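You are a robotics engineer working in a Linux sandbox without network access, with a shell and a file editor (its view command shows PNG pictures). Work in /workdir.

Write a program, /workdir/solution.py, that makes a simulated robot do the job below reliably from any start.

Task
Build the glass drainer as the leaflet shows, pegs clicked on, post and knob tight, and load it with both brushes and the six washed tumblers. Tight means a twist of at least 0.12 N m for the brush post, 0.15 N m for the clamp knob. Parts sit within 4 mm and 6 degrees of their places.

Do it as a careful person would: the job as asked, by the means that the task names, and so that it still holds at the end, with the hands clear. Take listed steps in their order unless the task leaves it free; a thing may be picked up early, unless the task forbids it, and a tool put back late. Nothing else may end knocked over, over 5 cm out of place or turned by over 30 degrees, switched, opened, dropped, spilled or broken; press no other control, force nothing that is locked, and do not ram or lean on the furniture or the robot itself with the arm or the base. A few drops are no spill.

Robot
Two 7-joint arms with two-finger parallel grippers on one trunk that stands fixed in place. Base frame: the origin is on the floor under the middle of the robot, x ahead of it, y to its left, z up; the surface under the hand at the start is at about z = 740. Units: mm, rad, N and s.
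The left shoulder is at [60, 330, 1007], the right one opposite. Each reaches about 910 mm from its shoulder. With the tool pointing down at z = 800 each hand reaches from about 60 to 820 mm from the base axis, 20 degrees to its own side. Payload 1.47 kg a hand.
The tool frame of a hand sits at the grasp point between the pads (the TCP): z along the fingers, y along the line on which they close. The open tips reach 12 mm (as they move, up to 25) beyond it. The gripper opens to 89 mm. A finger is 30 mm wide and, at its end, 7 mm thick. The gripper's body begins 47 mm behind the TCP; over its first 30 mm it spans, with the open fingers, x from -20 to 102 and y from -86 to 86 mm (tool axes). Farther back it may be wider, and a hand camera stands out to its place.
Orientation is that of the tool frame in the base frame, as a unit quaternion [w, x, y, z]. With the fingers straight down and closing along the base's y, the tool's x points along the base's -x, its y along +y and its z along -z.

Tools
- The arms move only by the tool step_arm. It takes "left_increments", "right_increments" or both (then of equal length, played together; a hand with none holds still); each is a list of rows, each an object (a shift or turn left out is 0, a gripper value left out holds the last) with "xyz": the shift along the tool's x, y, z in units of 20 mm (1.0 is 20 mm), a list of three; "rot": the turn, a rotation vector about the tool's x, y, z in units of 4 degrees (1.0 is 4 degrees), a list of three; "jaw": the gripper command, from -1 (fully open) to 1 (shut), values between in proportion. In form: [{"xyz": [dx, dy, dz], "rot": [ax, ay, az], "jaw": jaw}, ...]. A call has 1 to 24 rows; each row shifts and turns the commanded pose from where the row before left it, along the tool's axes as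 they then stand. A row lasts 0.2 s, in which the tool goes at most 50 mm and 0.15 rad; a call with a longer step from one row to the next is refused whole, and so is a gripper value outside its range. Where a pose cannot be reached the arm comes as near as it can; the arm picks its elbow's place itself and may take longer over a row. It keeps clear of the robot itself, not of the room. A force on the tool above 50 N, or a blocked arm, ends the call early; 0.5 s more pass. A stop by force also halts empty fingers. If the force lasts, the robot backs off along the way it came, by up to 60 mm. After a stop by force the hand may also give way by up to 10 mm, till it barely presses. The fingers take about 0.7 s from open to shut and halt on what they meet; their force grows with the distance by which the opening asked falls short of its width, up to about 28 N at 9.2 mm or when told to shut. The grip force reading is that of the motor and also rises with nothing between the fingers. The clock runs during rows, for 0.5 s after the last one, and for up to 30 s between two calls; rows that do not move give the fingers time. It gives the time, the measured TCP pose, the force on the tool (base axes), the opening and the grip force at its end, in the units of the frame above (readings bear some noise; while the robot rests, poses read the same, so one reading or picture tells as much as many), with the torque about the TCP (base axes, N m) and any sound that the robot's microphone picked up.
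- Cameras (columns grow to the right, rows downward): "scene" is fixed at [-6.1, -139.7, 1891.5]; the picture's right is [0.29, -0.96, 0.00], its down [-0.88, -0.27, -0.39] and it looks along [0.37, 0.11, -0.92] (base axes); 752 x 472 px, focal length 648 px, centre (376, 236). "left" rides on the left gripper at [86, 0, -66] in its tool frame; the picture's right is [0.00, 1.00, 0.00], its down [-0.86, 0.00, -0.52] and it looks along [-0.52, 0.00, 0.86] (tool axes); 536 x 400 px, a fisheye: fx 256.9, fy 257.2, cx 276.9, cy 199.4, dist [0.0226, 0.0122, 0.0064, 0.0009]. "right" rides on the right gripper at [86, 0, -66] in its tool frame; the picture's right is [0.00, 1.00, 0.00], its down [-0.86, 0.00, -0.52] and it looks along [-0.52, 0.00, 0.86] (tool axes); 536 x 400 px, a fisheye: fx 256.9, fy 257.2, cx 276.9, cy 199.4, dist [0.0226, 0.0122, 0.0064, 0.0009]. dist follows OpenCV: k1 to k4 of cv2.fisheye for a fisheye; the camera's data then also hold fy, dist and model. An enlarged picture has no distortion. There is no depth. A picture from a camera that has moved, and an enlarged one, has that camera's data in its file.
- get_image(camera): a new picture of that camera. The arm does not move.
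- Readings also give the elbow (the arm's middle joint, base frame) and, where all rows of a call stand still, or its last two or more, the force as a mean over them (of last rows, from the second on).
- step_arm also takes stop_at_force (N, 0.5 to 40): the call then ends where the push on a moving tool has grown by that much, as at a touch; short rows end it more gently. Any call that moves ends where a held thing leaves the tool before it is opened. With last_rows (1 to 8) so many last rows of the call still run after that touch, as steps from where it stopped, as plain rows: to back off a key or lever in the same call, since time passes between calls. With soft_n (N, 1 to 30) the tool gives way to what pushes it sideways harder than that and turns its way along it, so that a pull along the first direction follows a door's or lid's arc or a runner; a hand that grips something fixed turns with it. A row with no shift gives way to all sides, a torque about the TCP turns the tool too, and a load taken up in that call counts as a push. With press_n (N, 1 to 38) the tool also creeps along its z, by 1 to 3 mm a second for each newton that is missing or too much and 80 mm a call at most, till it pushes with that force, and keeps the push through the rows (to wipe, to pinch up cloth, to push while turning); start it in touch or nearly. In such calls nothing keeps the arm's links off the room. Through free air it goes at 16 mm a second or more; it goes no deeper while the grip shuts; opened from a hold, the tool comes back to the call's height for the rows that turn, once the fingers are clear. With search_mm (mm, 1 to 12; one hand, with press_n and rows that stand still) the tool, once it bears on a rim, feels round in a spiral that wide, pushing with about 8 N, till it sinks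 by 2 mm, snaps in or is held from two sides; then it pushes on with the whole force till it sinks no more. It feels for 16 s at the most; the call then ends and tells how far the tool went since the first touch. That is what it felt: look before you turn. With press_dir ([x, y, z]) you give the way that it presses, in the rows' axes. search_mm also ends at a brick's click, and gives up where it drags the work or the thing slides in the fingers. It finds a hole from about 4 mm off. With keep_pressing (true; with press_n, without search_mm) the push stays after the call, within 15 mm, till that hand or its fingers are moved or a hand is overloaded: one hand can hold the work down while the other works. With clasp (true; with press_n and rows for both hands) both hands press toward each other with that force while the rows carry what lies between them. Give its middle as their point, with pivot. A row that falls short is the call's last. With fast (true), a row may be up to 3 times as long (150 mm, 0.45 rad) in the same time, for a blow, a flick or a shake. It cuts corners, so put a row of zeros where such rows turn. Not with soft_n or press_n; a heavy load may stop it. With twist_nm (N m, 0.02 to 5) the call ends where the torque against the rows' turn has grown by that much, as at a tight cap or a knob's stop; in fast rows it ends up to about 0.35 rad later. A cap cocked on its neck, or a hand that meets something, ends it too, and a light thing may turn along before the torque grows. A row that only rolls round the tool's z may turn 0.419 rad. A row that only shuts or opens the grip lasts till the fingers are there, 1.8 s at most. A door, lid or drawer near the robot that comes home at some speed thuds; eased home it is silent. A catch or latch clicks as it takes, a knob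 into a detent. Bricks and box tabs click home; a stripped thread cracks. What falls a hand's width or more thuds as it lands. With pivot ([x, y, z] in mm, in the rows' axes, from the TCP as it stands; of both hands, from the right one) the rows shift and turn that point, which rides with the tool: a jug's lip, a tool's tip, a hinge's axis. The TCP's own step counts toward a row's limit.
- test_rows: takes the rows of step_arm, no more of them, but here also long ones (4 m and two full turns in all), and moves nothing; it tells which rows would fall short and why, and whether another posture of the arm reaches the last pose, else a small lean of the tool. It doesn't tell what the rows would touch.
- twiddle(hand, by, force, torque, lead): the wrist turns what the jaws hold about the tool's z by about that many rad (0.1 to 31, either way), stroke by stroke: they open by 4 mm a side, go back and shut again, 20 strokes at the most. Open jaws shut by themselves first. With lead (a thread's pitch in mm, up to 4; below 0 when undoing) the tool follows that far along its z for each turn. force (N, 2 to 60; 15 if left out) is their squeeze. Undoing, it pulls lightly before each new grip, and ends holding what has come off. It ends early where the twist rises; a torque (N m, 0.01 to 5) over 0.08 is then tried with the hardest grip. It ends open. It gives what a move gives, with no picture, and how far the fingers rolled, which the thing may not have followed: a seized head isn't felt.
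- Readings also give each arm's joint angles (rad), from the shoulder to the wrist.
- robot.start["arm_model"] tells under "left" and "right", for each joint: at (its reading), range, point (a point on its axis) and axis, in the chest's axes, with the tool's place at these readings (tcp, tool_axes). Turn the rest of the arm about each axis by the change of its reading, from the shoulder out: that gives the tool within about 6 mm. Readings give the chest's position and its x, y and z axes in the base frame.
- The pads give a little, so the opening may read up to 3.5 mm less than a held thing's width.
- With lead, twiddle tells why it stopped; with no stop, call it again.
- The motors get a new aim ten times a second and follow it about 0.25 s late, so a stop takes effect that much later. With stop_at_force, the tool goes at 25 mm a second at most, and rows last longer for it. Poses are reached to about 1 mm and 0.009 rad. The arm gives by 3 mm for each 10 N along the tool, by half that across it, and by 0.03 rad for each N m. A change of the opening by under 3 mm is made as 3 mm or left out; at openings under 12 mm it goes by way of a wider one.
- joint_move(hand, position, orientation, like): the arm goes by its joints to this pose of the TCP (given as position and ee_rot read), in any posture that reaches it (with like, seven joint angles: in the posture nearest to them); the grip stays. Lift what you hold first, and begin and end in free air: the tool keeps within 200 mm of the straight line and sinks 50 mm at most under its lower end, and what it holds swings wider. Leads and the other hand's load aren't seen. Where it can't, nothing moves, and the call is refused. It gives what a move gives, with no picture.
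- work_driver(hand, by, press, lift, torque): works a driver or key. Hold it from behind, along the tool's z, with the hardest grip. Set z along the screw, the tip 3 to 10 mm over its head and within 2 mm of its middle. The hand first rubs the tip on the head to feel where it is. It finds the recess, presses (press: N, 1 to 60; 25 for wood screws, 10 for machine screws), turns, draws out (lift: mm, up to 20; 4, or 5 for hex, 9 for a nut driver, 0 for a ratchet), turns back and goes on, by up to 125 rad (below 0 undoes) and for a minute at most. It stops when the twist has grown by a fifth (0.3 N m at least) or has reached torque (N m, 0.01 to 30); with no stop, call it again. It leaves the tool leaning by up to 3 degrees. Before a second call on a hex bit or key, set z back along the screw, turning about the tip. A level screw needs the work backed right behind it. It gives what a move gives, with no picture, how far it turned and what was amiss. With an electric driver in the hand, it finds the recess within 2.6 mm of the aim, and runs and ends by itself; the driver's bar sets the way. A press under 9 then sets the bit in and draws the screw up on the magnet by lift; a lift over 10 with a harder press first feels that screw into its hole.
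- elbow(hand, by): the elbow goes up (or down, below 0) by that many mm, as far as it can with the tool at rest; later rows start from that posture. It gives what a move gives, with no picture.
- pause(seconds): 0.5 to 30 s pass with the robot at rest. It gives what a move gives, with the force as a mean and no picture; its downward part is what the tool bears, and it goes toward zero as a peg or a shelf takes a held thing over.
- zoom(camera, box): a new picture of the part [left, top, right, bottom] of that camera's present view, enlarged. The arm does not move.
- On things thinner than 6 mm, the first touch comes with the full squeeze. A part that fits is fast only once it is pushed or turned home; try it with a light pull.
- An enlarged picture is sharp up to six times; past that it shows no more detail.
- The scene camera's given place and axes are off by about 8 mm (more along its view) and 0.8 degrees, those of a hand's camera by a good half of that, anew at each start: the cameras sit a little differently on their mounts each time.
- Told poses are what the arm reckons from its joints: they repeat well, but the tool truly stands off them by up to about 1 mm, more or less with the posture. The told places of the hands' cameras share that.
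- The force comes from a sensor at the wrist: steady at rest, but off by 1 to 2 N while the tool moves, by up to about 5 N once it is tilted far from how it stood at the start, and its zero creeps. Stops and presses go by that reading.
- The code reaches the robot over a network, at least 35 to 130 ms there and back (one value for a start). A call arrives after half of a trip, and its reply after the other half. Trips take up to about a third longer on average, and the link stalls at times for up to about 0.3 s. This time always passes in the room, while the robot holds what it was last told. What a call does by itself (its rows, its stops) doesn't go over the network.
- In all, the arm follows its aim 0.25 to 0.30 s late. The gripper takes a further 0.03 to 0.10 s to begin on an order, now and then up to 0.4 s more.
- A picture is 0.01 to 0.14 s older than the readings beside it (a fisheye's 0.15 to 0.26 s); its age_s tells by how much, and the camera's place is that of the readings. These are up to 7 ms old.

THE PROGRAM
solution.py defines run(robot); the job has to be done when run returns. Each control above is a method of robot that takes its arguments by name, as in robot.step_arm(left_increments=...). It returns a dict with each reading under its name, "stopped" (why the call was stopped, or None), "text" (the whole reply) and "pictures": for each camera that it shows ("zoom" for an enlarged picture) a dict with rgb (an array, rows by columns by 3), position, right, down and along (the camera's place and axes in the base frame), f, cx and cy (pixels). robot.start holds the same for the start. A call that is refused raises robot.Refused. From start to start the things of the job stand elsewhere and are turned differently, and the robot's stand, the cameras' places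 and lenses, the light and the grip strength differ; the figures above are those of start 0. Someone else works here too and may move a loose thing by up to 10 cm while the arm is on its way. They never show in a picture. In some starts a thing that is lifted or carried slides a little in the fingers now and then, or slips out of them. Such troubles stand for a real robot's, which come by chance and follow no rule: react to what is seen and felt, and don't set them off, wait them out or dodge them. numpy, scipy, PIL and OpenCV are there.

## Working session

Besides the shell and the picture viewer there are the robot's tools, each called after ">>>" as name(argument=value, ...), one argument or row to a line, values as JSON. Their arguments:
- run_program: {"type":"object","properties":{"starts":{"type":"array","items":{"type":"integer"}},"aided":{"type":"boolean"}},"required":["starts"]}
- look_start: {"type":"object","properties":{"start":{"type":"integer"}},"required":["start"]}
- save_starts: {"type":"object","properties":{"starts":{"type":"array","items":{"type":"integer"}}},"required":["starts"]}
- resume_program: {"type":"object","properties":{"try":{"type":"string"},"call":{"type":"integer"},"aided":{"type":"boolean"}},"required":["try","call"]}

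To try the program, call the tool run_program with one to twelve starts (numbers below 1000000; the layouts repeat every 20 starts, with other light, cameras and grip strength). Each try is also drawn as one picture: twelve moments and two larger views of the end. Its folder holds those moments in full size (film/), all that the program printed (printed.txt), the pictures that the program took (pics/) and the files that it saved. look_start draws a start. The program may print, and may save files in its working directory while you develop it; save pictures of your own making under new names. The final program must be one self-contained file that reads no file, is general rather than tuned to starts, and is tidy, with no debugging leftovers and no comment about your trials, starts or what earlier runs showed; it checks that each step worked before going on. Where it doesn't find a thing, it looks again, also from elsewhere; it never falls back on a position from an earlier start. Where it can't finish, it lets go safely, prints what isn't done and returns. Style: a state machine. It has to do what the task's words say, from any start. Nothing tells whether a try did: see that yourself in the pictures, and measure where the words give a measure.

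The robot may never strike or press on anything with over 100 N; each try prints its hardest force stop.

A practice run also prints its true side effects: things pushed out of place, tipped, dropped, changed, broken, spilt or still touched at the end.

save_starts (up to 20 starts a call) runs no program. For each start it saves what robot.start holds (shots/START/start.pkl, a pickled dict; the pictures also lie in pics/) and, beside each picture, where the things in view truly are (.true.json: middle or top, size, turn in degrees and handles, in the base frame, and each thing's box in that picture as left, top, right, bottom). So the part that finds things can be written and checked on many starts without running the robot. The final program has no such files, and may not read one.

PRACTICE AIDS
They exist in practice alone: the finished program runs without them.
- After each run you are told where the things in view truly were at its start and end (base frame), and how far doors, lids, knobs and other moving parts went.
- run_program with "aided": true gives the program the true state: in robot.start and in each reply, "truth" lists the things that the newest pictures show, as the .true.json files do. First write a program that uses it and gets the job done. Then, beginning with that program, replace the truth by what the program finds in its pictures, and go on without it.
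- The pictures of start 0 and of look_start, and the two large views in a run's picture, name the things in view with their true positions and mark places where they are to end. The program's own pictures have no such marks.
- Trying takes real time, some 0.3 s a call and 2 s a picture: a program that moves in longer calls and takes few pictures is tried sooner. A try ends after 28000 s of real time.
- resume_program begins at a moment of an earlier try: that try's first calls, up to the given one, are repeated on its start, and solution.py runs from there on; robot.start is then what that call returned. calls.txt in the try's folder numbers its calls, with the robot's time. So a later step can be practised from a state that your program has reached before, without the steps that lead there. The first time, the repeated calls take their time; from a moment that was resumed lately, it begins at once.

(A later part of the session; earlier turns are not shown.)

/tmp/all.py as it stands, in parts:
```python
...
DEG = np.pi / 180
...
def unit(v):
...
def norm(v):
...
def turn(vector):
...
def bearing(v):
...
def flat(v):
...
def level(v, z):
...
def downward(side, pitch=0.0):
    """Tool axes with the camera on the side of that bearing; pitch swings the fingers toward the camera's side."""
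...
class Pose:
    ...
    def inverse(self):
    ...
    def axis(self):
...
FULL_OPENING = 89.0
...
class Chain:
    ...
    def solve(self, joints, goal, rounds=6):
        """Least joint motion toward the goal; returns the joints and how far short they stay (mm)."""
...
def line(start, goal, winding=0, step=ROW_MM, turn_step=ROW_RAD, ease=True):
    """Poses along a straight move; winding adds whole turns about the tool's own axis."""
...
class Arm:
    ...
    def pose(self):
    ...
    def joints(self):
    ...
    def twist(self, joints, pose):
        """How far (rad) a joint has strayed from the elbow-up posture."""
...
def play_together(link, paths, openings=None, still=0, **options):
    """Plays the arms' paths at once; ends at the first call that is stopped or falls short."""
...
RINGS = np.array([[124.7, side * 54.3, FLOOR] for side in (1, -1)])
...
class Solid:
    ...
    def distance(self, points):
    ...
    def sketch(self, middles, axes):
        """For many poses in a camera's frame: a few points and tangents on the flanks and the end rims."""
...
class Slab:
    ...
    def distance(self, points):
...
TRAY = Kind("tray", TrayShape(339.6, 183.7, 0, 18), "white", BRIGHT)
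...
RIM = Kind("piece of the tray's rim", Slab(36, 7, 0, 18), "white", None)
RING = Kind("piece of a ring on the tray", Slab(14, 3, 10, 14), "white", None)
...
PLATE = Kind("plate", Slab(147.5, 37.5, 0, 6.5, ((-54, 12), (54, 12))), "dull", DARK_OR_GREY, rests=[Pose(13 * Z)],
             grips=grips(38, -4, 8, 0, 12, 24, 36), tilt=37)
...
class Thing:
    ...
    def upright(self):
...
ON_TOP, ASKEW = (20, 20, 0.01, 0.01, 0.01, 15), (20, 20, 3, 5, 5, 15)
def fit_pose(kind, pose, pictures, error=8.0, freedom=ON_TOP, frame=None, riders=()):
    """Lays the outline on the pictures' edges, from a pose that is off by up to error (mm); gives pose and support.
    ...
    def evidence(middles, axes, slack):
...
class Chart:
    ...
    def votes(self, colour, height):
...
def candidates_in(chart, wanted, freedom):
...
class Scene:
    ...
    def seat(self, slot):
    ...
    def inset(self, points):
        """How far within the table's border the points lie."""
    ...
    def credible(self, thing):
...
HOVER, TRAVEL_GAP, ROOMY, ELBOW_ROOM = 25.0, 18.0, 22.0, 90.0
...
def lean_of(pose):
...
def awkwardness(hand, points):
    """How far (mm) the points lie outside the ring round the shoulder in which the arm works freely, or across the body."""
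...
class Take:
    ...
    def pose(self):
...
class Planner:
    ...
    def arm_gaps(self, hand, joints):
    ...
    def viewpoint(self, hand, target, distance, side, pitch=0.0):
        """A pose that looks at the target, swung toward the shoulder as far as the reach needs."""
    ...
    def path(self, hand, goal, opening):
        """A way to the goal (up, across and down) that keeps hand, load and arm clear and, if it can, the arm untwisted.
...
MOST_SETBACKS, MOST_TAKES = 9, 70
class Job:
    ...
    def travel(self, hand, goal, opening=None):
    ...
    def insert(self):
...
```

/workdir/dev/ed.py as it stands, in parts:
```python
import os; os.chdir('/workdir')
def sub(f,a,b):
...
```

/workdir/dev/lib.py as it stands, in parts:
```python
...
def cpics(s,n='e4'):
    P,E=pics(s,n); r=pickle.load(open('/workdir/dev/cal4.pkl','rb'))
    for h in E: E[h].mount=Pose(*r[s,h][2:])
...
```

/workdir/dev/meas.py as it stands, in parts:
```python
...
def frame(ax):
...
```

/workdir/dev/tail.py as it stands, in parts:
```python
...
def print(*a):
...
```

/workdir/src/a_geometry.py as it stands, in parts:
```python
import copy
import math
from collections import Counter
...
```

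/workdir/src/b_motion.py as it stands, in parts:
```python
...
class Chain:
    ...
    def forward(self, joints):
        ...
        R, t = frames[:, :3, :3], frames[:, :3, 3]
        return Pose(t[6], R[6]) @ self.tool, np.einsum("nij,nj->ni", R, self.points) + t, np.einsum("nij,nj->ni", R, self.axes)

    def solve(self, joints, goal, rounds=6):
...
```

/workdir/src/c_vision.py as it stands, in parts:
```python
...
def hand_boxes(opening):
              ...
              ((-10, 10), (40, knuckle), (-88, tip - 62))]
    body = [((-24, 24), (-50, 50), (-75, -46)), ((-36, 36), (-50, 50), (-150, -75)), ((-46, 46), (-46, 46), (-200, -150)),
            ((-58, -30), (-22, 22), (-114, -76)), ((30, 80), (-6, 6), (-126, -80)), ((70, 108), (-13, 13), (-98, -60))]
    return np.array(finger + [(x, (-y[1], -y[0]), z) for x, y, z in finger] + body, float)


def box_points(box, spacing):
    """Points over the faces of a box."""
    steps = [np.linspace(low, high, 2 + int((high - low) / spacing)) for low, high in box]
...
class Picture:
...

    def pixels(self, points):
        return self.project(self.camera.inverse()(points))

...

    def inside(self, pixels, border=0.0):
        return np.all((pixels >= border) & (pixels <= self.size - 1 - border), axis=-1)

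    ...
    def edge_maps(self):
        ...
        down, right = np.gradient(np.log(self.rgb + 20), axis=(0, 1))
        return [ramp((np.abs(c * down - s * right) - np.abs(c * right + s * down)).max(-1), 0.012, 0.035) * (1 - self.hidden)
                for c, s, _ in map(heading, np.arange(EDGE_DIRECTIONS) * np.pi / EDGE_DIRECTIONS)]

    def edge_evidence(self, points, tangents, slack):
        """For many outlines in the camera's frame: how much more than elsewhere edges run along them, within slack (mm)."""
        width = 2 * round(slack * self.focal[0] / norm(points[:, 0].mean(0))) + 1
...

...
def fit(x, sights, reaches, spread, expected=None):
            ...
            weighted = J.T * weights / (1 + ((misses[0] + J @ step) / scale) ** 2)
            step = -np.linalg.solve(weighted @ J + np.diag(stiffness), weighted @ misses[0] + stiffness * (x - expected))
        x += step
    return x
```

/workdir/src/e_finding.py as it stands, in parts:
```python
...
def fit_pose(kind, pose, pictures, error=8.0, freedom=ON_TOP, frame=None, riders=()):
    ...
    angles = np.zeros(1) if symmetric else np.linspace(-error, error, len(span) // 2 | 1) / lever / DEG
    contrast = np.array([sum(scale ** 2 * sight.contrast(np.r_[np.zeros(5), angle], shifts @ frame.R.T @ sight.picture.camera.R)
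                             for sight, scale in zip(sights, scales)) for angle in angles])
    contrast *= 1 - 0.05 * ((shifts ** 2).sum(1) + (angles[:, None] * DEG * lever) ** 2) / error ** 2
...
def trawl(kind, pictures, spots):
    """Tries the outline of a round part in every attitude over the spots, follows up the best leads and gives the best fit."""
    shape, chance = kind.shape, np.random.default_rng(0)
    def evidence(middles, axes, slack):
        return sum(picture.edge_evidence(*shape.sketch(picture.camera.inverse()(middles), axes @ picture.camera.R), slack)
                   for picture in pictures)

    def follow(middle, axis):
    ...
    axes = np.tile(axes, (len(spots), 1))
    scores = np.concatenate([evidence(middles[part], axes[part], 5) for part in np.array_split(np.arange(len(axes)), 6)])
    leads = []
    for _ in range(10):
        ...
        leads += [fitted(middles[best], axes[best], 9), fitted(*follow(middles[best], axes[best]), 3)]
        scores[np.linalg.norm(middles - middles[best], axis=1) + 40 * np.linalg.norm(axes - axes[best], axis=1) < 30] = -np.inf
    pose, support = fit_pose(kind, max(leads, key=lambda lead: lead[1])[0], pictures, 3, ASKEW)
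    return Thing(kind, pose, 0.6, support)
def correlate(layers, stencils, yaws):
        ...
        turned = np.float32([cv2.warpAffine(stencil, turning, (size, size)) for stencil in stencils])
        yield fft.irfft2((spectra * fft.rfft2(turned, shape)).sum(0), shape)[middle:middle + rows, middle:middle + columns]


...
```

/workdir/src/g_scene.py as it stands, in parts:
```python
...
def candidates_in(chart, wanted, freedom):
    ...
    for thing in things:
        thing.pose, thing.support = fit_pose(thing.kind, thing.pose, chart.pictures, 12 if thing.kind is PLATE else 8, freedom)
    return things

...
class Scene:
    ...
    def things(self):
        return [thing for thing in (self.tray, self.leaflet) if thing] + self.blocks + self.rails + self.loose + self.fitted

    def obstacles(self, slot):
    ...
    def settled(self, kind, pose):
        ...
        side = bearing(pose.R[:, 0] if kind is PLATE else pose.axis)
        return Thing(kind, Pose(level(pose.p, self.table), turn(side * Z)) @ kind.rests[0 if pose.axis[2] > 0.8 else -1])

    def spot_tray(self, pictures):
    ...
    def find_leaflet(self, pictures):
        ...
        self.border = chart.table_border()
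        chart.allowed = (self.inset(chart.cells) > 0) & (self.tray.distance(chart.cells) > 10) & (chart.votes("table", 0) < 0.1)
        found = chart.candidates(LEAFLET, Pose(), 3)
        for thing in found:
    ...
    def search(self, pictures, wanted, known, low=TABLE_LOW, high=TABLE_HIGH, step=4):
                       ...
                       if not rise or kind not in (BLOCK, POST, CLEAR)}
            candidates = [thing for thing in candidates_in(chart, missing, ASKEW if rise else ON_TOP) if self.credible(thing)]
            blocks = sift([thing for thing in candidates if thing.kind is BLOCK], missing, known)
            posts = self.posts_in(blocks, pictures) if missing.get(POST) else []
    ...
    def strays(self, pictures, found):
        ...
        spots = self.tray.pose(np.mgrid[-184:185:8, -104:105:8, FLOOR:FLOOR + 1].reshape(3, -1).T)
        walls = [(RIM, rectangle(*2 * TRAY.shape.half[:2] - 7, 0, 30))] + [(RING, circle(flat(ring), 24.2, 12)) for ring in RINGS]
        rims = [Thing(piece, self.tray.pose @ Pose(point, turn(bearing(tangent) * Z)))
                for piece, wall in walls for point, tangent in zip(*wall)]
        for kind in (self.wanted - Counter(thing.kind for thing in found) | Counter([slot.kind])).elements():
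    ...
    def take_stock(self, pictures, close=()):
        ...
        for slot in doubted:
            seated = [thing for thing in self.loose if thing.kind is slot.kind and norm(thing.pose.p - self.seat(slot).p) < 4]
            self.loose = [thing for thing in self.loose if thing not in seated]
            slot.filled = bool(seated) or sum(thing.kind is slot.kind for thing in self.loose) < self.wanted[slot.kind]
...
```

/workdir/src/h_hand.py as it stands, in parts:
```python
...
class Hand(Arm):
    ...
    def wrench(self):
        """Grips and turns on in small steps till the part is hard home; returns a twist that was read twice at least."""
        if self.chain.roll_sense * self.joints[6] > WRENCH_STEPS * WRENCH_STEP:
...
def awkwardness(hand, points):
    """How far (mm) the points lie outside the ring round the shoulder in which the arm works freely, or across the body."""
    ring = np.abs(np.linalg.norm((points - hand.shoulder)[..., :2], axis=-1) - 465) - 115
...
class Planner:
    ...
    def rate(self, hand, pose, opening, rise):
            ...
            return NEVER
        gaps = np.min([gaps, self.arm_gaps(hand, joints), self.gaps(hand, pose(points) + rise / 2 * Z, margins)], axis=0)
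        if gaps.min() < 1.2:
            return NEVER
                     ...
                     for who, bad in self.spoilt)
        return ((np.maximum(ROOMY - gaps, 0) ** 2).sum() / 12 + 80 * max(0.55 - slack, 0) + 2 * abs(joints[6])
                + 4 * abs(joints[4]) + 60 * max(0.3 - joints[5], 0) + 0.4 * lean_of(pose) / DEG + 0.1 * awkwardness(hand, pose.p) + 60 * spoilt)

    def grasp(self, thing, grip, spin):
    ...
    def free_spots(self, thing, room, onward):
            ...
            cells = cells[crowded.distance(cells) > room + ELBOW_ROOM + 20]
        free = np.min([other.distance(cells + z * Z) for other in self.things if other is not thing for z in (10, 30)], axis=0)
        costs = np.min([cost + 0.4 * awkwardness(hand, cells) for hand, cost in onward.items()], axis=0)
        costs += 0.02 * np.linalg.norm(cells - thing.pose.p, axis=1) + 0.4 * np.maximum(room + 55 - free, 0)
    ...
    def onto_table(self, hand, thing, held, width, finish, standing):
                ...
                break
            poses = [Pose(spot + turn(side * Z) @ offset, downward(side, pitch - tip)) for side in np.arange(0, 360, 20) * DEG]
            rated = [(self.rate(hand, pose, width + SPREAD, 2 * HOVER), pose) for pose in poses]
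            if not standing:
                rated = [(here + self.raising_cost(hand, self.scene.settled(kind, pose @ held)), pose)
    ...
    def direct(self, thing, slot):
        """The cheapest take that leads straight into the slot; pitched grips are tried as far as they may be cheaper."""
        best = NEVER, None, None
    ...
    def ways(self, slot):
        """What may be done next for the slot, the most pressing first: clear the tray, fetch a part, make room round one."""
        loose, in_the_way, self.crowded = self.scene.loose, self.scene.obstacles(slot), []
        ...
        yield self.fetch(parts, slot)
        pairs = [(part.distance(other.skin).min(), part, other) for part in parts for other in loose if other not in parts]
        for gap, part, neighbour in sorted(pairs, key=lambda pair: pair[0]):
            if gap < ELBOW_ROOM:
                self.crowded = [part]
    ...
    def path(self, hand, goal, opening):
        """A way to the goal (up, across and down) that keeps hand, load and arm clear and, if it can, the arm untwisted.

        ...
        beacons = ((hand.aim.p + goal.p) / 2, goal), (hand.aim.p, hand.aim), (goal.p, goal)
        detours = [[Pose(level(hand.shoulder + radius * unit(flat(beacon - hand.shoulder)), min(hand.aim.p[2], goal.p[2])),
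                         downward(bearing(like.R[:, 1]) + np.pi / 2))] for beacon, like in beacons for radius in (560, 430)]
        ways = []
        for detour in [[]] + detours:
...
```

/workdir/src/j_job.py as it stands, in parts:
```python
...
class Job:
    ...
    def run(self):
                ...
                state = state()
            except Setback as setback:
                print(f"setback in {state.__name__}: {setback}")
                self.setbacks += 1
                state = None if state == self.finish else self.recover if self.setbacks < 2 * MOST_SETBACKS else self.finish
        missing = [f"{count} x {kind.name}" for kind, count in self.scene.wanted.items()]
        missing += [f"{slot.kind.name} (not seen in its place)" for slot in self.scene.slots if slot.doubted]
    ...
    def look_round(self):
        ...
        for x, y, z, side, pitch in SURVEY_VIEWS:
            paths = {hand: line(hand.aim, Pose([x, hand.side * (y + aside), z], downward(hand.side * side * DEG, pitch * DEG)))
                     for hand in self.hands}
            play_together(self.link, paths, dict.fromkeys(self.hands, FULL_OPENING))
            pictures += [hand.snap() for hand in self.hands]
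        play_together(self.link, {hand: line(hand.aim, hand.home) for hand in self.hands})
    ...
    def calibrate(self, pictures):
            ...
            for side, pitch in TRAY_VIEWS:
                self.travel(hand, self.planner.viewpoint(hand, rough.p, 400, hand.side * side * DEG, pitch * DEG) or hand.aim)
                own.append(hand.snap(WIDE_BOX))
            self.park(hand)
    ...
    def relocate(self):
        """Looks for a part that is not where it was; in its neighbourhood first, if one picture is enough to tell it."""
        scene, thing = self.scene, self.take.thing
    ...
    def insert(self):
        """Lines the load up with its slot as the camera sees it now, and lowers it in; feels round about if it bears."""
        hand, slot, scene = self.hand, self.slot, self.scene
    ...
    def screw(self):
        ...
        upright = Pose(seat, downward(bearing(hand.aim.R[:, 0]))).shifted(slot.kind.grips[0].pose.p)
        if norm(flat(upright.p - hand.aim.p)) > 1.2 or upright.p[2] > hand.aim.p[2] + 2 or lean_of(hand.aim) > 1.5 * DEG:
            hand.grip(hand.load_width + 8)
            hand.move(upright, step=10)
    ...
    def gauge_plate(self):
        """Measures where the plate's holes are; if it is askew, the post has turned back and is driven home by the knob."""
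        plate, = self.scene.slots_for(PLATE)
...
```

```bash
cd /workdir/dev; cp -r ../src ../src_bak_0030; cat > /tmp/e.py <<'E'
import sys; sys.path.insert(0,'/workdir/dev')
from ed import *
sub('a','import copy\n','''"""Builds the glass drainer as its leaflet shows, and loads it with the brushes and the tumblers.

The hand cameras survey the table. A thing is spotted by its colour and located by laying its outline on the pictures'
edges. A state machine (Job, at the end of the file) then fills the drainer's slots in the leaflet's order: it looks
again before each pick, measures how the part lies in the fingers, feels it into its slot and checks the outcome. After
a setback it surveys the table afresh. Lengths are in mm and angles in rad, unless said otherwise.
"""

import copy
''')
sub('b','''        return Pose(t[6], R[6]) @ self.tool, np.einsum("nij,nj->ni", R, self.points) + t, np.einsum("nij,nj->ni", R, self.axes)
''','''        points, axes = (np.einsum("nij,nj->ni", R, vectors) for vectors in (self.points, self.axes))
        return Pose(t[6], R[6]) @ self.tool, points + t, axes
''')
sub('c','''    body = [((-24, 24), (-50, 50), (-75, -46)), ((-36, 36), (-50, 50), (-150, -75)), ((-46, 46), (-46, 46), (-200, -150)),
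            ((-58, -30), (-22, 22), (-114, -76)), ((30, 80), (-6, 6), (-126, -80)), ((70, 108), (-13, 13), (-98, -60))]
''','''    body = [((-24, 24), (-50, 50), (-75, -46)),
            ((-36, 36), (-50, 50), (-150, -75)),
            ((-46, 46), (-46, 46), (-200, -150)),
            ((-58, -30), (-22, 22), (-114, -76)),
            ((30, 80), (-6, 6), (-126, -80)),
            ((70, 108), (-13, 13), (-98, -60))]
''')
s=open('/workdir/src/c_vision.py').read(); a=s.index('    def pixels(self, points):'); b=s.index('    def inside(self')
open('/workdir/dev/extra_picture.txt','w').write(s[a:b]); open('/workdir/src/c_vision.py','w').write(s[:a]+s[b:])
sub('c','''        return [ramp((np.abs(c * down - s * right) - np.abs(c * right + s * down)).max(-1), 0.012, 0.035) * (1 - self.hidden)
                for c, s, _ in map(heading, np.arange(EDGE_DIRECTIONS) * np.pi / EDGE_DIRECTIONS)]
''','''        steps = [(np.abs(c * down - s * right) - np.abs(c * right + s * down)).max(-1)
                 for c, s, _ in map(heading, np.arange(EDGE_DIRECTIONS) * np.pi / EDGE_DIRECTIONS)]
        return [ramp(step, 0.012, 0.035) * (1 - self.hidden) for step in steps]
''')
sub('c','how much more than elsewhere edges run along them, within slack (mm).','how much more than elsewhere edges run within slack of them.')
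sub('c','''            step = -np.linalg.solve(weighted @ J + np.diag(stiffness), weighted @ misses[0] + stiffness * (x - expected))
''','''            slope = weighted @ misses[0] + stiffness * (x - expected)
            step = -np.linalg.solve(weighted @ J + np.diag(stiffness), slope)
''')
sub('e','''    contrast = np.array([sum(scale ** 2 * sight.contrast(np.r_[np.zeros(5), angle], shifts @ frame.R.T @ sight.picture.camera.R)
''','''    moves = shifts @ frame.R.T
    contrast = np.array([sum(scale ** 2 * sight.contrast(np.r_[np.zeros(5), angle], moves @ sight.picture.camera.R)
''')
sub('e','"""Tries the outline of a round part in every attitude over the spots, follows up the best leads and gives the best fit."""','"""Tries a round part\'s outline in every attitude over the spots, follows up the best leads, gives the best fit."""')
sub('e','''        return sum(picture.edge_evidence(*shape.sketch(picture.camera.inverse()(middles), axes @ picture.camera.R), slack)
                   for picture in pictures)
''','''        sketches = (shape.sketch(picture.camera.inverse()(middles), axes @ picture.camera.R) for picture in pictures)
        return sum(picture.edge_evidence(*sketch, slack) for picture, sketch in zip(pictures, sketches))
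''')
sub('e','''    scores = np.concatenate([evidence(middles[part], axes[part], 5) for part in np.array_split(np.arange(len(axes)), 6)])
''','''    batches = np.array_split(np.arange(len(axes)), 6)
    scores = np.concatenate([evidence(middles[batch], axes[batch], 5) for batch in batches])
''')
sub('e','''        scores[np.linalg.norm(middles - middles[best], axis=1) + 40 * np.linalg.norm(axes - axes[best], axis=1) < 30] = -np.inf
''','''        apart = np.linalg.norm(middles - middles[best], axis=1) + 40 * np.linalg.norm(axes - axes[best], axis=1)
        scores[apart < 30] = -np.inf
''')
sub('e','''        yield fft.irfft2((spectra * fft.rfft2(turned, shape)).sum(0), shape)[middle:middle + rows, middle:middle + columns]
''','''        padded = fft.irfft2((spectra * fft.rfft2(turned, shape)).sum(0), shape)
        yield padded[middle:middle + rows, middle:middle + columns]
''')
sub('g','''        thing.pose, thing.support = fit_pose(thing.kind, thing.pose, chart.pictures, 12 if thing.kind is PLATE else 8, freedom)
''','''        error = 12 if thing.kind is PLATE else 8
        thing.pose, thing.support = fit_pose(thing.kind, thing.pose, chart.pictures, error, freedom)
''')
sub('g','''        return [thing for thing in (self.tray, self.leaflet) if thing] + self.blocks + self.rails + self.loose + self.fitted
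''','''        return [*filter(None, (self.tray, self.leaflet)), *self.blocks, *self.rails, *self.loose, *self.fitted]
''')
sub('g','''        return Thing(kind, Pose(level(pose.p, self.table), turn(side * Z)) @ kind.rests[0 if pose.axis[2] > 0.8 else -1])
''','''        rest = kind.rests[0 if pose.axis[2] > 0.8 else -1]
        return Thing(kind, Pose(level(pose.p, self.table), turn(side * Z)) @ rest)
''')
sub('g','''        chart.allowed = (self.inset(chart.cells) > 0) & (self.tray.distance(chart.cells) > 10) & (chart.votes("table", 0) < 0.1)
''','''        covered = chart.votes("table", 0) < 0.1
        chart.allowed = covered & (self.inset(chart.cells) > 0) & (self.tray.distance(chart.cells) > 10)
''')
sub('g','''            candidates = [thing for thing in candidates_in(chart, missing, ASKEW if rise else ON_TOP) if self.credible(thing)]
''','''            candidates = list(filter(self.credible, candidates_in(chart, missing, ASKEW if rise else ON_TOP)))
''')
sub('g','''        walls = [(RIM, rectangle(*2 * TRAY.shape.half[:2] - 7, 0, 30))] + [(RING, circle(flat(ring), 24.2, 12)) for ring in RINGS]
''','''        walls = [(RIM, rectangle(*2 * TRAY.shape.half[:2] - 7, 0, 30))]
        walls += [(RING, circle(flat(ring), 24.2, 12)) for ring in RINGS]
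''')
sub('g','''            seated = [thing for thing in self.loose if thing.kind is slot.kind and norm(thing.pose.p - self.seat(slot).p) < 4]
''','''            seat = self.seat(slot).p
            seated = [thing for thing in self.loose if thing.kind is slot.kind and norm(thing.pose.p - seat) < 4]
''')
sub('h','"""Grips and turns on in small steps till the part is hard home; returns a twist that was read twice at least."""','"""Grips and turns on in small steps till the part is hard home; returns the second highest twist."""')
sub('h','"""How far (mm) the points lie outside the ring round the shoulder in which the arm works freely, or across the body."""','"""How far the points lie outside the ring round the shoulder where the arm works freely, or across the body."""')
sub('h','''        gaps = np.min([gaps, self.arm_gaps(hand, joints), self.gaps(hand, pose(points) + rise / 2 * Z, margins)], axis=0)
''','''        halfway = self.gaps(hand, pose(points) + rise / 2 * Z, margins)
        gaps = np.min([gaps, halfway, self.arm_gaps(hand, joints)], axis=0)
''')
sub('h','''        return ((np.maximum(ROOMY - gaps, 0) ** 2).sum() / 12 + 80 * max(0.55 - slack, 0) + 2 * abs(joints[6])
                + 4 * abs(joints[4]) + 60 * max(0.3 - joints[5], 0) + 0.4 * lean_of(pose) / DEG + 0.1 * awkwardness(hand, pose.p) + 60 * spoilt)
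''','''        crowding = (np.maximum(ROOMY - gaps, 0) ** 2).sum() / 12
        strain = 80 * max(0.55 - slack, 0) + 4 * abs(joints[4]) + 60 * max(0.3 - joints[5], 0) + 2 * abs(joints[6])
        return crowding + strain + 0.4 * lean_of(pose) / DEG + 0.1 * awkwardness(hand, pose.p) + 60 * spoilt
''')
sub('h','''        free = np.min([other.distance(cells + z * Z) for other in self.things if other is not thing for z in (10, 30)], axis=0)
''','''        others = [other for other in self.things if other is not thing]
        free = np.min([other.distance(cells + z * Z) for other in others for z in (10, 30)], axis=0)
''')
sub('h','''            poses = [Pose(spot + turn(side * Z) @ offset, downward(side, pitch - tip)) for side in np.arange(0, 360, 20) * DEG]
''','''            poses = [Pose(spot + turn(side * Z) @ offset, downward(side, pitch - tip))
                     for side in np.arange(0, 360, 20) * DEG]
''')
sub('h','"""The cheapest take that leads straight into the slot; pitched grips are tried as far as they may be cheaper."""','"""The cheapest take that leads straight into the slot; pitched grips are tried while they may be cheaper."""')
sub('h','"""What may be done next for the slot, the most pressing first: clear the tray, fetch a part, make room round one."""','"""What may be done next for the slot, in this order: clear the tray, fetch a part, make room round one."""')
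sub('h','''        pairs = [(part.distance(other.skin).min(), part, other) for part in parts for other in loose if other not in parts]
''','''        pairs = [(part.distance(other.skin).min(), part, other)
                 for part in parts for other in loose if other not in parts]
''')
sub('h','"""A way to the goal (up, across and down) that keeps hand, load and arm clear and, if it can, the arm untwisted.','"""A way to the goal (up, across, down) that keeps hand, load and arm clear and, if it can, the arm untwisted.')
sub('h','''        detours = [[Pose(level(hand.shoulder + radius * unit(flat(beacon - hand.shoulder)), min(hand.aim.p[2], goal.p[2])),
                         downward(bearing(like.R[:, 1]) + np.pi / 2))] for beacon, like in beacons for radius in (560, 430)]
''','''        hub = level(hand.shoulder, min(hand.aim.p[2], goal.p[2]))
        detours = [[Pose(hub + radius * unit(flat(beacon - hub)), downward(bearing(like.R[:, 1]) + np.pi / 2))]
                   for beacon, like in beacons for radius in (560, 430)]
''')
sub('j','''            except Setback as setback:
                print(f"setback in {state.__name__}: {setback}")
                self.setbacks += 1
                state = None if state == self.finish else self.recover if self.setbacks < 2 * MOST_SETBACKS else self.finish
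        missing''','''            except Exception as setback:
                print(f"setback in {state.__name__}: {setback}")
                self.setbacks += 1
                if state == self.finish:
                    break
                state = self.recover if self.setbacks < 2 * MOST_SETBACKS else self.finish
        self.report()

    def report(self):
        missing''')
sub('j','''            paths = {hand: line(hand.aim, Pose([x, hand.side * (y + aside), z], downward(hand.side * side * DEG, pitch * DEG)))
                     for hand in self.hands}
            play_together(self.link, paths, dict.fromkeys(self.hands, FULL_OPENING))
''','''            poses = [Pose([x, hand.side * (y + aside), z], downward(hand.side * side * DEG, pitch * DEG))
                     for hand in self.hands]
            paths = {hand: line(hand.aim, pose) for hand, pose in zip(self.hands, poses)}
            play_together(self.link, paths, dict.fromkeys(self.hands, FULL_OPENING))
''')
sub('j','''                self.travel(hand, self.planner.viewpoint(hand, rough.p, 400, hand.side * side * DEG, pitch * DEG) or hand.aim)
''','''                pose = self.planner.viewpoint(hand, rough.p, 400, hand.side * side * DEG, pitch * DEG)
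                self.travel(hand, pose or hand.aim)
''')
sub('j','"""Looks for a part that is not where it was; in its neighbourhood first, if one picture is enough to tell it."""','"""Looks for a part that is not where it was; nearby first, if one picture is enough to tell it."""')
sub('j','"""Lines the load up with its slot as the camera sees it now, and lowers it in; feels round about if it bears."""','"""Lines the load up with its slot as the camera sees it now and lowers it in; feels about if it bears."""')
sub('j','''        if norm(flat(upright.p - hand.aim.p)) > 1.2 or upright.p[2] > hand.aim.p[2] + 2 or lean_of(hand.aim) > 1.5 * DEG:
''','''        shift = upright.p - hand.aim.p
        if norm(flat(shift)) > 1.2 or shift[2] > 2 or lean_of(hand.aim) > 1.5 * DEG:
''')
sub('j','"""Measures where the plate\'s holes are; if it is askew, the post has turned back and is driven home by the knob."""','"""Measures where the plate\'s holes are. It is askew if the post has turned back; the knob drives that home."""')
E
python /tmp/e.py; grep -n '.\{121,\}' ../src/*.py | cut -c1-150; cat lib.py | head -20; python unused.py
```

```text
import glob,pickle,sys,os
for f in sorted(glob.glob('/workdir/src/*.py')): exec(compile(open(f).read(),f,'exec'))
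np.set_printoptions(precision=2, suppress=True, linewidth=170)
class FakeRobot:
    class Refused(Exception): pass
    def __init__(s,n): s.start=pickle.load(open(f'/workdir/shots/{n%20}/start.pkl','rb'))
from geo import tile,save,bright
def pics(s,n='e4'):
    S=pickle.load(open(f'/workdir/data/{n}_{s}.pkl','rb')); link=Link(FakeRobot(s)); out={}
    eyes={h:Eye(link.robot.start['pictures'][h],Arm(link,h).pose) for h in('left','right')}
    for k,c in S.items():
        if isinstance(c,dict) and 'hand' in c:
            h=c['hand']; out[k]=Picture(c,eyes[h],c['read'][h+'_position'],c['read'][h+'_width']); out[k].raw=c['rgb']; out[k].hand=h; out[k].read=c['read']
    for h in eyes: eyes[h].learn_table(next(p for p in out.values() if p.hand==h))
    return out,eyes
def show(sights,x,k=1,g=0.7,im=None):
    if not isinstance(sights,list): sights=[sights]
    p=sights[0].picture
    if im is None: im=bright(cv2.resize(getattr(p,'raw',p.rgb),None,fx=k,fy=k,interpolation=cv2.INTER_CUBIC).clip(0,255),g)
    for s in sights:
unused ['_']
outline {'eye'}
```

```bash
cd /workdir; ls; ls src dev; wc -l src/*.py; cat dev/build.sh; cat dev/tail.py; cat dev/extra_picture.txt; cat dev/lib.py | head -80
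```

```text
data
dev
pics
runs
shots
solution.py
src
src_bak_0030
start0
tmp
dev:
all20.sh
base0.py
base1.py
build.sh
cal4.pkl
cal5_0.pkl
cal5_20.pkl
dbg.py
dbg2.py
e1.py
e2.py
e3.py
e4.py
e5.py
e6.py
e7.py
ed.py
extra_picture.txt
fake.py
geo.py
kin0.py
lg.py
lib.py
m6.py
m_cal.py
m_chk.py
m_fing.py
m_parts.py
m_tray.py
m_tray2.py
m_tray3.py
meas.py
mk.sh
q1.py
q2.py
q3.py
q4.py
rec.py
rl.py
s1.py
s2.py
s3.py
s4.py
s5.py
s6.py
s7.py
s8.py
t.py
t1.py
t2.py
t3.py
t4.py
t5.py
t6.py
t7.py
t8.py
t9.py
tail.py
tray0.pkl
unused.py
v.py
x1.py
x2.py
x3.py
x4.py
xe.py
xh.py
xi.py
xk.py
xs.py
xw.py

src:
a_geometry.py
b_motion.py
c_vision.py
d_parts.py
e_finding.py
f_calibration.py
g_scene.py
h_hand.py
j_job.py
   108 src/a_geometry.py
   217 src/b_motion.py
   286 src/c_vision.py
   242 src/d_parts.py
   176 src/e_finding.py
    40 src/f_calibration.py
   258 src/g_scene.py
   431 src/h_hand.py
   399 src/j_job.py
  2157 total
#!/bin/bash
# build.sh [RUNDIR CALL] : solution.py with the logging tail
cd /workdir; R=None; [ -n "$1" ] && R="('$1',$2)"
ST=$(python -c "
import re;s=open('src/j_job.py').read();print(re.findall(r'def (\w+)\(self\):',s[s.index('# ---- states'):]))")
{ cat src/*.py; echo "RESUME=$R; DROP_SHARE=${DROP:-0}; OVER_TRAY=${OVER:-0}; DROP_KINDS=[${KINDS:-CUP,POST,PLATE,KNOB,BRUSH,GREEN,CLEAR}]"; echo "STATES=[n for n in $ST]"; cat dev/tail.py; } > solution.py; python -c "import ast;ast.parse(open('/workdir/solution.py').read())"


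# ======================= development logging =======================
import pickle, time, sys, os, traceback
np.set_printoptions(precision=1, suppress=True, linewidth=200)
LOG=open('log.txt','w'); META={'snaps':[],'fits':[],'states':[]}; DEV={'n':0,'t':0,'state':'','job':None,'T0':time.time()}
def log(*a): LOG.write(' '.join(str(x) for x in a)+'\n'); LOG.flush()
def _extra(r): return ' | '.join(l[:150] for l in r['text'].split('\n') if l and not l.startswith(('stopped in row','time','left_','right_','chest')) and 'joints allow' not in l and not l.startswith('stops so far'))
_call=Link.call
def call(self,name,**k):
    if time.time()-DEV['T0']>LIMIT: raise RuntimeError('dev time limit')
    r=_call(self,name,**k); DEV['n']+=1; DEV['t']=self.readings['time']
    if name=='pause' and 'heard' in r['text']: log('  pause:',_extra(r))
    if name not in('pause','get_image','zoom'):
        h=k.get('hand') or ('left' if 'left_increments' in k else 'right'); o={a:b for a,b in k.items() if not a.endswith('increments') and a not in('hand','press_dir','like','position','orientation')}
        log(f"  #{DEV['n']} t{DEV['t']:.0f} {name if name!='step_arm' else len(k[h+'_increments'])} {h[0].upper()}",o or '',np.array(r[h+'_position']),'w',r[h+'_width'],'F',np.array(r[h+'_ft_force']),('Mz %.2f'%r[h+'_moment'][2]) if DEV['state'] in('tighten','square') else '',(r['stopped'] or '')[:17],_extra(r))
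    return r
Link.call=call
_snap=Hand.snap
def snap(self,box=None):
    p=_snap(self,box); p.id=len(META['snaps']); os.makedirs('snaps',exist_ok=True)
    META['snaps'].append(dict(n=DEV['n'],hand=self.name,tool=(p.tool.p,p.tool.R),opening=p.opening,focal=p.focal,centre=p.centre,bend=p.bend,state=DEV['state']))
    cv2.imwrite(f'snaps/{p.id}.png',p.raw[...,::-1]); return p
Hand.snap=snap
_pinit=Picture.__init__
def pinit(self,data,*a): _pinit(self,data,*a); self.raw=np.asarray(data['rgb'],np.uint8); self.id=-1
Picture.__init__=pinit
_fit_pose=fit_pose
def fit_pose(kind,pose,pictures,error=8.0,freedom=ON_TOP,frame=None,riders=()):
    q,s=_fit_pose(kind,pose,pictures,error,freedom,frame,riders)
    if sys._getframe(1).f_code.co_name not in('candidates_in','<listcomp>','posts_in','trawl','find_leaflet'):
        R=pictures[0].tool.R; c=kind.shape.length/2*Z
        log(f'    fit {len(META["fits"])} {kind.name} pic{pictures[0].id} e{error} sup {s:.2f} tool-d',R.T@(q.p-pose.p),'mid',R.T@(q(c)-pose(c)),'rot',R.T@turn_vector(q.R@pose.R.T)/DEG,'at',q.p)
        META['fits'].append(dict(kind=kind.name,pics=[p.id for p in pictures],pose=(pose.p,pose.R),out=(q.p,q.R),sup=s,error=error,freedom=freedom,frame=frame and (frame.p,frame.R),state=DEV['state']))
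    return q,s
def _dump():
    J=DEV['job']; META['eyes']={h.name:(h.eye.told.p,h.eye.told.R,h.eye.mount.p,h.eye.mount.R,h.eye.table) for h in J.hands}
    pickle.dump(META,open('meta.pkl','wb'))
def _scene(J):
    sc=J.scene; P=lambda q:(q.p,q.R)
    return dict(table=sc.table,border=sc.border,things=[(t.kind.name,*P(t.pose)) for t in sc.things if t.kind in(TRAY,LEAFLET,BLOCK,RAIL)]+[(t.kind.name,*P(t.pose)) for t in sc.loose],filled=[s.filled for s in sc.slots],fast=[s.fast for s in sc.slots],places=[P(s.place) for s in sc.slots],
        eyes={h.name:(*P(h.eye.told),*P(h.eye.mount),h.eye.table) for h in J.hands})
def _wrap(name):
    f=getattr(Job,name)
    def g(self):
        DEV['state']=name; DEV['job']=self; h=self.hand
        log(f"== {name} #{DEV['n']} t{DEV['t']:.0f} real{time.time()-DEV['T0']:.0f}",self.slot.kind.name if self.slot else '')
        if name in('choose','survey','scour','finish'): META['states'].append((DEV['n'],name,_scene(self))); _dump()
        try: r=f(self)
        except Setback as e: log('!! setback',e); raise
        if name=='choose' and self.slot: log('   plan',self.hand.name,f'pitch {self.take.grip.pitch/DEG:.0f}',self.take.thing.pose.p,'->',self.goal.part.p,'slot' if self.goal.slot else 'table')
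        if name in('survey','scour'): log('   found',' '.join(f'{t.kind.name[:3]}{"" if t.upright else "_"}({t.pose.p[0]:.0f},{t.pose.p[1]:.0f},{t.pose.p[2]:.0f}):{t.score:.2f}/{t.support:.2f}' for t in self.scene.loose+self.scene.blocks))
        return r
    g.__name__=name; setattr(Job,name,g)
for _n in STATES: _wrap(_n)
_print=print
def print(*a):
    log('>>',*a)
    if 'in place' not in str(a[0]): _print(f"#{DEV['n']}",*a)
EXPERIMENT=None; MOST_SETBACKS=5; LIMIT=4200
_press=Arm.press_down
def press_down(self,force,*a):
    z=self.pose.p[2]; _press(self,force,*a); J=DEV['job']; s=J.goal.pose(self.load.pose).p
    log(f'    gap {J.slot.kind.name} {force}N before {z-s[2]:.1f} after {self.pose.p[2]-s[2]:.1f} off',(self.pose.p-s)[:2])
Arm.press_down=press_down
_go=Arm.go; DROPS=[]
def go(self,poses,opening=None):
    if DEV['state']=='carry' and self.load and self.load.kind in DROPS and len(poses)>8 and DEV['job'].goal.slot:
        DROPS.remove(self.load.kind); ks=[k for k in range(2,len(poses)-1) if not OVER_TRAY or DEV['job'].scene.tray.kind.shape.covers(DEV['job'].scene.tray.pose.inverse()(poses[k+1].p))] or [3]; k=int(DEV['rng'].choice(ks)); _go(self,poses[:k]); self.play(poses[k:k+3],self.load_width+10)
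        print('TEST DROP',self.load.kind.name,'at',poses[k].p.round()); raise Setback('test drop')
    _go(self,poses,opening)
Arm.go=go
def run(robot):
    DEV['rng']=np.random.default_rng(int(abs(robot.start.get('left_position',[1])[0])*10)+int(time.time())%1000); DROPS[:]=[k for k in DROP_KINDS if DEV['rng'].random()<DROP_SHARE]
    if RESUME:
        S0=pickle.load(open(f'/workdir/runs/{RESUME[0]}/start.pkl','rb')); now=dict(robot.start)
        if 'left_position' not in now: now=robot.pause(seconds=0.5)
        robot.start.clear(); robot.start.update(S0)
    pickle.dump(dict(robot.start),open('start.pkl','wb'))
    J=Job(robot); DEV['job']=J
    try:
        if RESUME:
            J.link.readings=now
            for h in J.hands: h.aim=h.pose
            n,_,S=[s for s in pickle.load(open(f'/workdir/runs/{RESUME[0]}/meta.pkl','rb'))['states'] if s[0]<=RESUME[1]][-1]
            K={k.name:k for k in (TRAY,LEAFLET,BLOCK,RAIL,PEG,CUP,POST,PLATE,KNOB,BRUSH,GREEN,CLEAR)}; sc=J.scene; T=[Thing(K[k],Pose(p,R)) for k,p,R in S['things']]
            sc.table,sc.border=S['table'],S['border']; sc.tray,sc.leaflet=T[:2]; sc.blocks=[t for t in T if t.kind is BLOCK]; sc.rails=[t for t in T if t.kind is RAIL]; sc.loose=[t for t in T[2:] if t.kind not in (BLOCK,RAIL)]
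            for s,f in zip(sc.slots,S['filled']): s.filled=f
            for s,f in zip(sc.slots,S.get('fast',[s.filled and s.kind in(PEG,POST,KNOB) for s in sc.slots])): s.fast=f
            for s,q in zip(sc.slots,S.get('places',[])): s.place=Pose(*q)
            for h in J.hands: e=S['eyes'][h.name]; h.eye.told,h.eye.mount,h.eye.table=Pose(*e[:2]),Pose(*e[2:4]),e[4]
            J.hand=max(J.hands,key=lambda h:norm(h.pose.p-h.home.p)); DEV['n']=RESUME[1]
            def survey(): del J.survey; return (EXPERIMENT(J) if EXPERIMENT else J.choose)
            if _=='choose': J.survey=survey
        J.run()
    except Exception: log(traceback.format_exc()); raise
    finally: _dump(); _print('calls',DEV['n'],'sim',round(DEV['t']),'real',round(time.time()-DEV['T0']))
    def pixels(self, points):
        return self.project(self.camera.inverse()(points))

    def rays(self, pixels):
        q = (np.asarray(pixels, float) - self.centre) / self.focal
        if self.bend is not None:
            angle = bent = np.linalg.norm(q, axis=-1, keepdims=True)
            for _ in range(6):
                angle = bent / np.polyval(self.bend, angle ** 2)
            q = unit(q) * np.tan(np.minimum(angle, 1.55))
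        return unit(np.concatenate([q, np.ones_like(q[..., :1])], -1)) @ self.camera.R.T

    def ground(self, pixels, z):
        """Where the pixels' rays meet the level z."""
        rays, eye = self.rays(pixels), self.camera.p
        return eye + rays * (z - eye[2]) / np.minimum(rays[..., 2:], -1e-3)

import glob,pickle,sys,os
for f in sorted(glob.glob('/workdir/src/*.py')): exec(compile(open(f).read(),f,'exec'))
np.set_printoptions(precision=2, suppress=True, linewidth=170)
class FakeRobot:
    class Refused(Exception): pass
    def __init__(s,n): s.start=pickle.load(open(f'/workdir/shots/{n%20}/start.pkl','rb'))
from geo import tile,save,bright
def pics(s,n='e4'):
    S=pickle.load(open(f'/workdir/data/{n}_{s}.pkl','rb')); link=Link(FakeRobot(s)); out={}
    eyes={h:Eye(link.robot.start['pictures'][h],Arm(link,h).pose) for h in('left','right')}
    for k,c in S.items():
        if isinstance(c,dict) and 'hand' in c:
            h=c['hand']; out[k]=Picture(c,eyes[h],c['read'][h+'_position'],c['read'][h+'_width']); out[k].raw=c['rgb']; out[k].hand=h; out[k].read=c['read']
    for h in eyes: eyes[h].learn_table(next(p for p in out.values() if p.hand==h))
    return out,eyes
def show(sights,x,k=1,g=0.7,im=None):
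    if not isinstance(sights,list): sights=[sights]
    p=sights[0].picture
    if im is None: im=bright(cv2.resize(getattr(p,'raw',p.rgb),None,fx=k,fy=k,interpolation=cv2.INTER_CUBIC).clip(0,255),g)
    for s in sights:
        _,px,n=s.trace(x,0)
        for u,v in zip((px+0.5)*k-0.5,n):
            cv2.line(im,tuple((u*8).astype(int)),tuple(((u+v*3)*8).astype(int)),(255,255,0),1,cv2.LINE_AA,3)
    return im
def cpics(s,n='e4'):
    P,E=pics(s,n); r=pickle.load(open('/workdir/dev/cal4.pkl','rb'))
    for h in E: E[h].mount=Pose(*r[s,h][2:])
    return P,E,Pose(*r[s,'left'][:2])
def tri(obs):
    A=np.zeros((3,3)); b=np.zeros(3); L=[]
    for p,uv in obs:
        d=p.rays(np.array(uv,float)); M=np.eye(3)-np.outer(d,d); A+=M; b+=M@p.camera.p; L.append((M,p.camera.p))
    x=np.linalg.solve(A,b); return x,[round(norm(M@(x-c)),1) for M,c in L]
```

```bash
cd /workdir; python - <<'E'
s=open('dev/lib.py').read()
if 'extra_picture' not in s:
    s=s.replace("np.set_printoptions(precision=2","exec('class _X:\\n'+open('/workdir/dev/extra_picture.txt').read())\nfor _n in ('pixels','rays','ground'): setattr(Picture,_n,getattr(_X,_n))\nnp.set_printoptions(precision=2",1)
    open('dev/lib.py','w').write(s)
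E
cat dev/all20.sh; nproc; (time bash dev/all20.sh fake.py) 2>&1 | tail -50 | cut -c1-200
```

```text
export OMP_NUM_THREADS=1; cd /workdir/dev; (python $1 0 1 2 3 4 5 6 7 8 9 > ../tmp/o1.txt 2>&1 & python $1 10 11 12 13 14 15 16 17 18 19 > ../tmp/o2.txt 2>&1; wait); cat ../tmp/o[12].txt
2
0 t27 rows2014 pegR78^ pegR pegL78^ pegL pegR78^ pegR pegR78^ pegR pegR78^ pegR pegL105_ pegL78^ pegL cupR cupR posR rgr plaR knoR rgr bruL bruR-15 greL greL greL cleL cleL cleL (106, 'pegL105_ take')
1 t22 rows1871 pegR85^ pegR pegR78^ pegR pegR78^ pegR pegR78^ pegR pegR78^ pegR pegL-105_ pegL85^ pegL cupR cupR-15 posR rgr plaR knoR rgr bruR bruR-15 greL greL greL cleL cleL cleL15 (81, 'plaR0 take
2 t29 rows2196 pegR78^ pegR pegR78^ pegR pegR85^ pegR pegR-105_ pegR85^ pegR pegR-105_ pegR78^ pegR pegR120_ pegR78^ pegR cupR cupR posR rgr plaL-36 knoR rgr bruR bruL greL greL greL cleL cleL cleL (1
3 t23 rows1825 pegR85^ pegL pegR78^ pegR pegR85^ pegR pegR78^ pegR pegR78^ pegR pegR120_ pegR85^ pegR cupR cupR posR rgr plaR24 knoR rgr bruR bruR greL greL greL15 cleL cleL cleL15 (96, 'pegR78^ take'
4 t26 rows1882 pegL85^ pegL pegR78^ pegR pegR78^ pegR pegR-105_ pegR78^ pegR pegL105_ pegL78^ pegL pegR120_ pegR78^ pegR cupR cupR posR rgr plaR12 knoR rgr bruR-15 bruR greL greL greL cleL cleL cleL15
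5 t27 rows1945 pegR85^ pegL pegR78^ pegR pegR85^ pegR pegR-105_ pegR78^ pegR pegR-105_ pegR78^ pegR pegR120_ pegR78^ pegR cupR cupR15 posR rgr plaR knoR rgr bruR bruR greL greL greL15 cleL cleL cleL15
6 t24 rows2119 pegR78^ pegR pegR78^ pegR pegR78^ pegR pegR78^ pegR pegL-120_ pegL78^ pegL pegL120_ pegL85^ pegL cupL cupR posR rgl plaR knoL rgl bruL bruR-15 greR greL greL cleL cleL cleL-15 (110, 'pe
7 t22 rows1765 pegR78^ pegR12 pegR78^ pegR pegR78^ pegR pegR85^ pegR pegR120_ pegR78^ pegR pegR105_ pegR78^ pegR cupR cupR posR rgr plaR knoR rgr bruR bruR greL greL greL cleL cleL cleL15 (133, 'pegR8
8 t24 rows2042 pegL78^ pegL pegR85^ pegR12 pegR85^ pegR pegL78^ pegL pegR-105_ pegR78^ pegR pegR95_ pegR85^ pegR cupL15 cupR posR rgr plaL knoL rgr bruR bruR greL greL greL15 cleL cleL cleL15 (82, 'pe
9 t25 rows2045 pegL78^ pegL pegR78^ pegR pegR78^ pegR pegR-120_ pegR78^ pegR pegR-105_ pegR78^ pegR pegR120_ pegR78^ pegR cupR cupR-15 posR rgr plaL-24 knoR rgr bruR bruR greL greL greL cleL cleL cleL
10 t23 rows1960 pegR78^ pegL pegR85^ pegR pegR85^ pegR pegR78^ pegR pegR78^ pegR pegL120_ pegL78^ pegL cupR cupR posR rgr plaL36 knoL rgr bruR bruR greL greL greL cleL cleL cleL15 (98, 'pegR78^ take')
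11 t27 rows1948 pegR78^ pegL pegR78^ pegL pegR78^ pegR pegR78^ pegL pegR-105_ pegR78^ pegR pegR105_ pegR85^ pegR cupL cupR posR rgr plaL-24 knoL rgr bruR bruR greL greL greL cleL cleL cleL (108, 'pegR
12 t24 rows2018 pegR78^ pegR pegR85^ pegR pegR85^ pegR pegR85^ pegR pegR120_ pegR78^ pegR pegR-120_ pegR78^ pegR cupR cupR posR rgl plaR knoL rgl bruL bruR greL greL greL cleL cleL cleL (115, 'pegR85^
13 t22 rows1873 pegR78^ pegR pegR78^ pegR pegR78^ pegR pegR78^ pegR pegR78^ pegR pegR105_ pegR85^ pegR cupR cupR posR rgr plaL-24 knoR rgr bruR bruR greL greL greL15 cleL cleL cleL15 (97, 'pegR105_ ta
14 t27 rows2016 pegR78^ pegR pegR85^ pegR pegR85^ pegR pegR85^ pegR pegR-120_ pegR78^ pegR pegR120_ pegR78^ pegR cupL cupL posR rgr plaR12 knoR rgr bruR bruL greL greL greL cleL cleL cleL (113, 'pegR8
15 t39 rows2308 pegR85^ pegR pegR78^ pegR pegR-120_ pegR78^ pegR pegR-105_ pegR78^(tw1.7) pegR pegR105_ pegR85^ pegR pegR154_ pegR85^ pegR12 cupR15 cupR30 posR^ posL rgl plaL knoL rgl bruL15 bruR15 gr
16 t25 rows2014 pegR85^ pegR pegR85^ pegR pegR78^ pegR pegR78^ pegR pegR78^ pegR pegR-120_ pegR78^ pegR cupR(tw1.3) cupR posR rgr greL^ greL^ plaR knoR rgr bruR bruR-15 greL greL greL cleL cleL cleL15
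17 t28 rows2082 pegR78^ pegR pegR78^ pegR pegR-105_ pegR78^ pegR pegR105_ pegR78^ pegR pegR-120_ pegR78^ pegR pegL105_ pegL85^ pegL cupR cupL posR rgr plaR knoR rgr bruR bruR-15 greL greL greL cleL cl
18 t32 rows2138 pegR85^ pegR pegR78^ pegR pegR105_ pegR85^ pegR pegR105_ pegR78^ pegR pegR-120_ pegR78^(tw2.3) pegL pegL105_ pegL85^ pegL cupL-15 cupL-15 posL rgl plaL-36 knoL rgl bruL bruR greL greL 
19 t23 rows2111 pegR85^ pegL pegR85^ pegL pegR85^ pegR12 pegR78^ pegL pegR-105_ pegR78^ pegL pegR135_ pegR78^ pegR cupR cupL15 posR rgr plaL knoL rgr bruR bruR15 greL greL greL cleL cleL cleL15 (93, '

real	4m30.772s
user	8m38.035s
sys	0m0.987s
```

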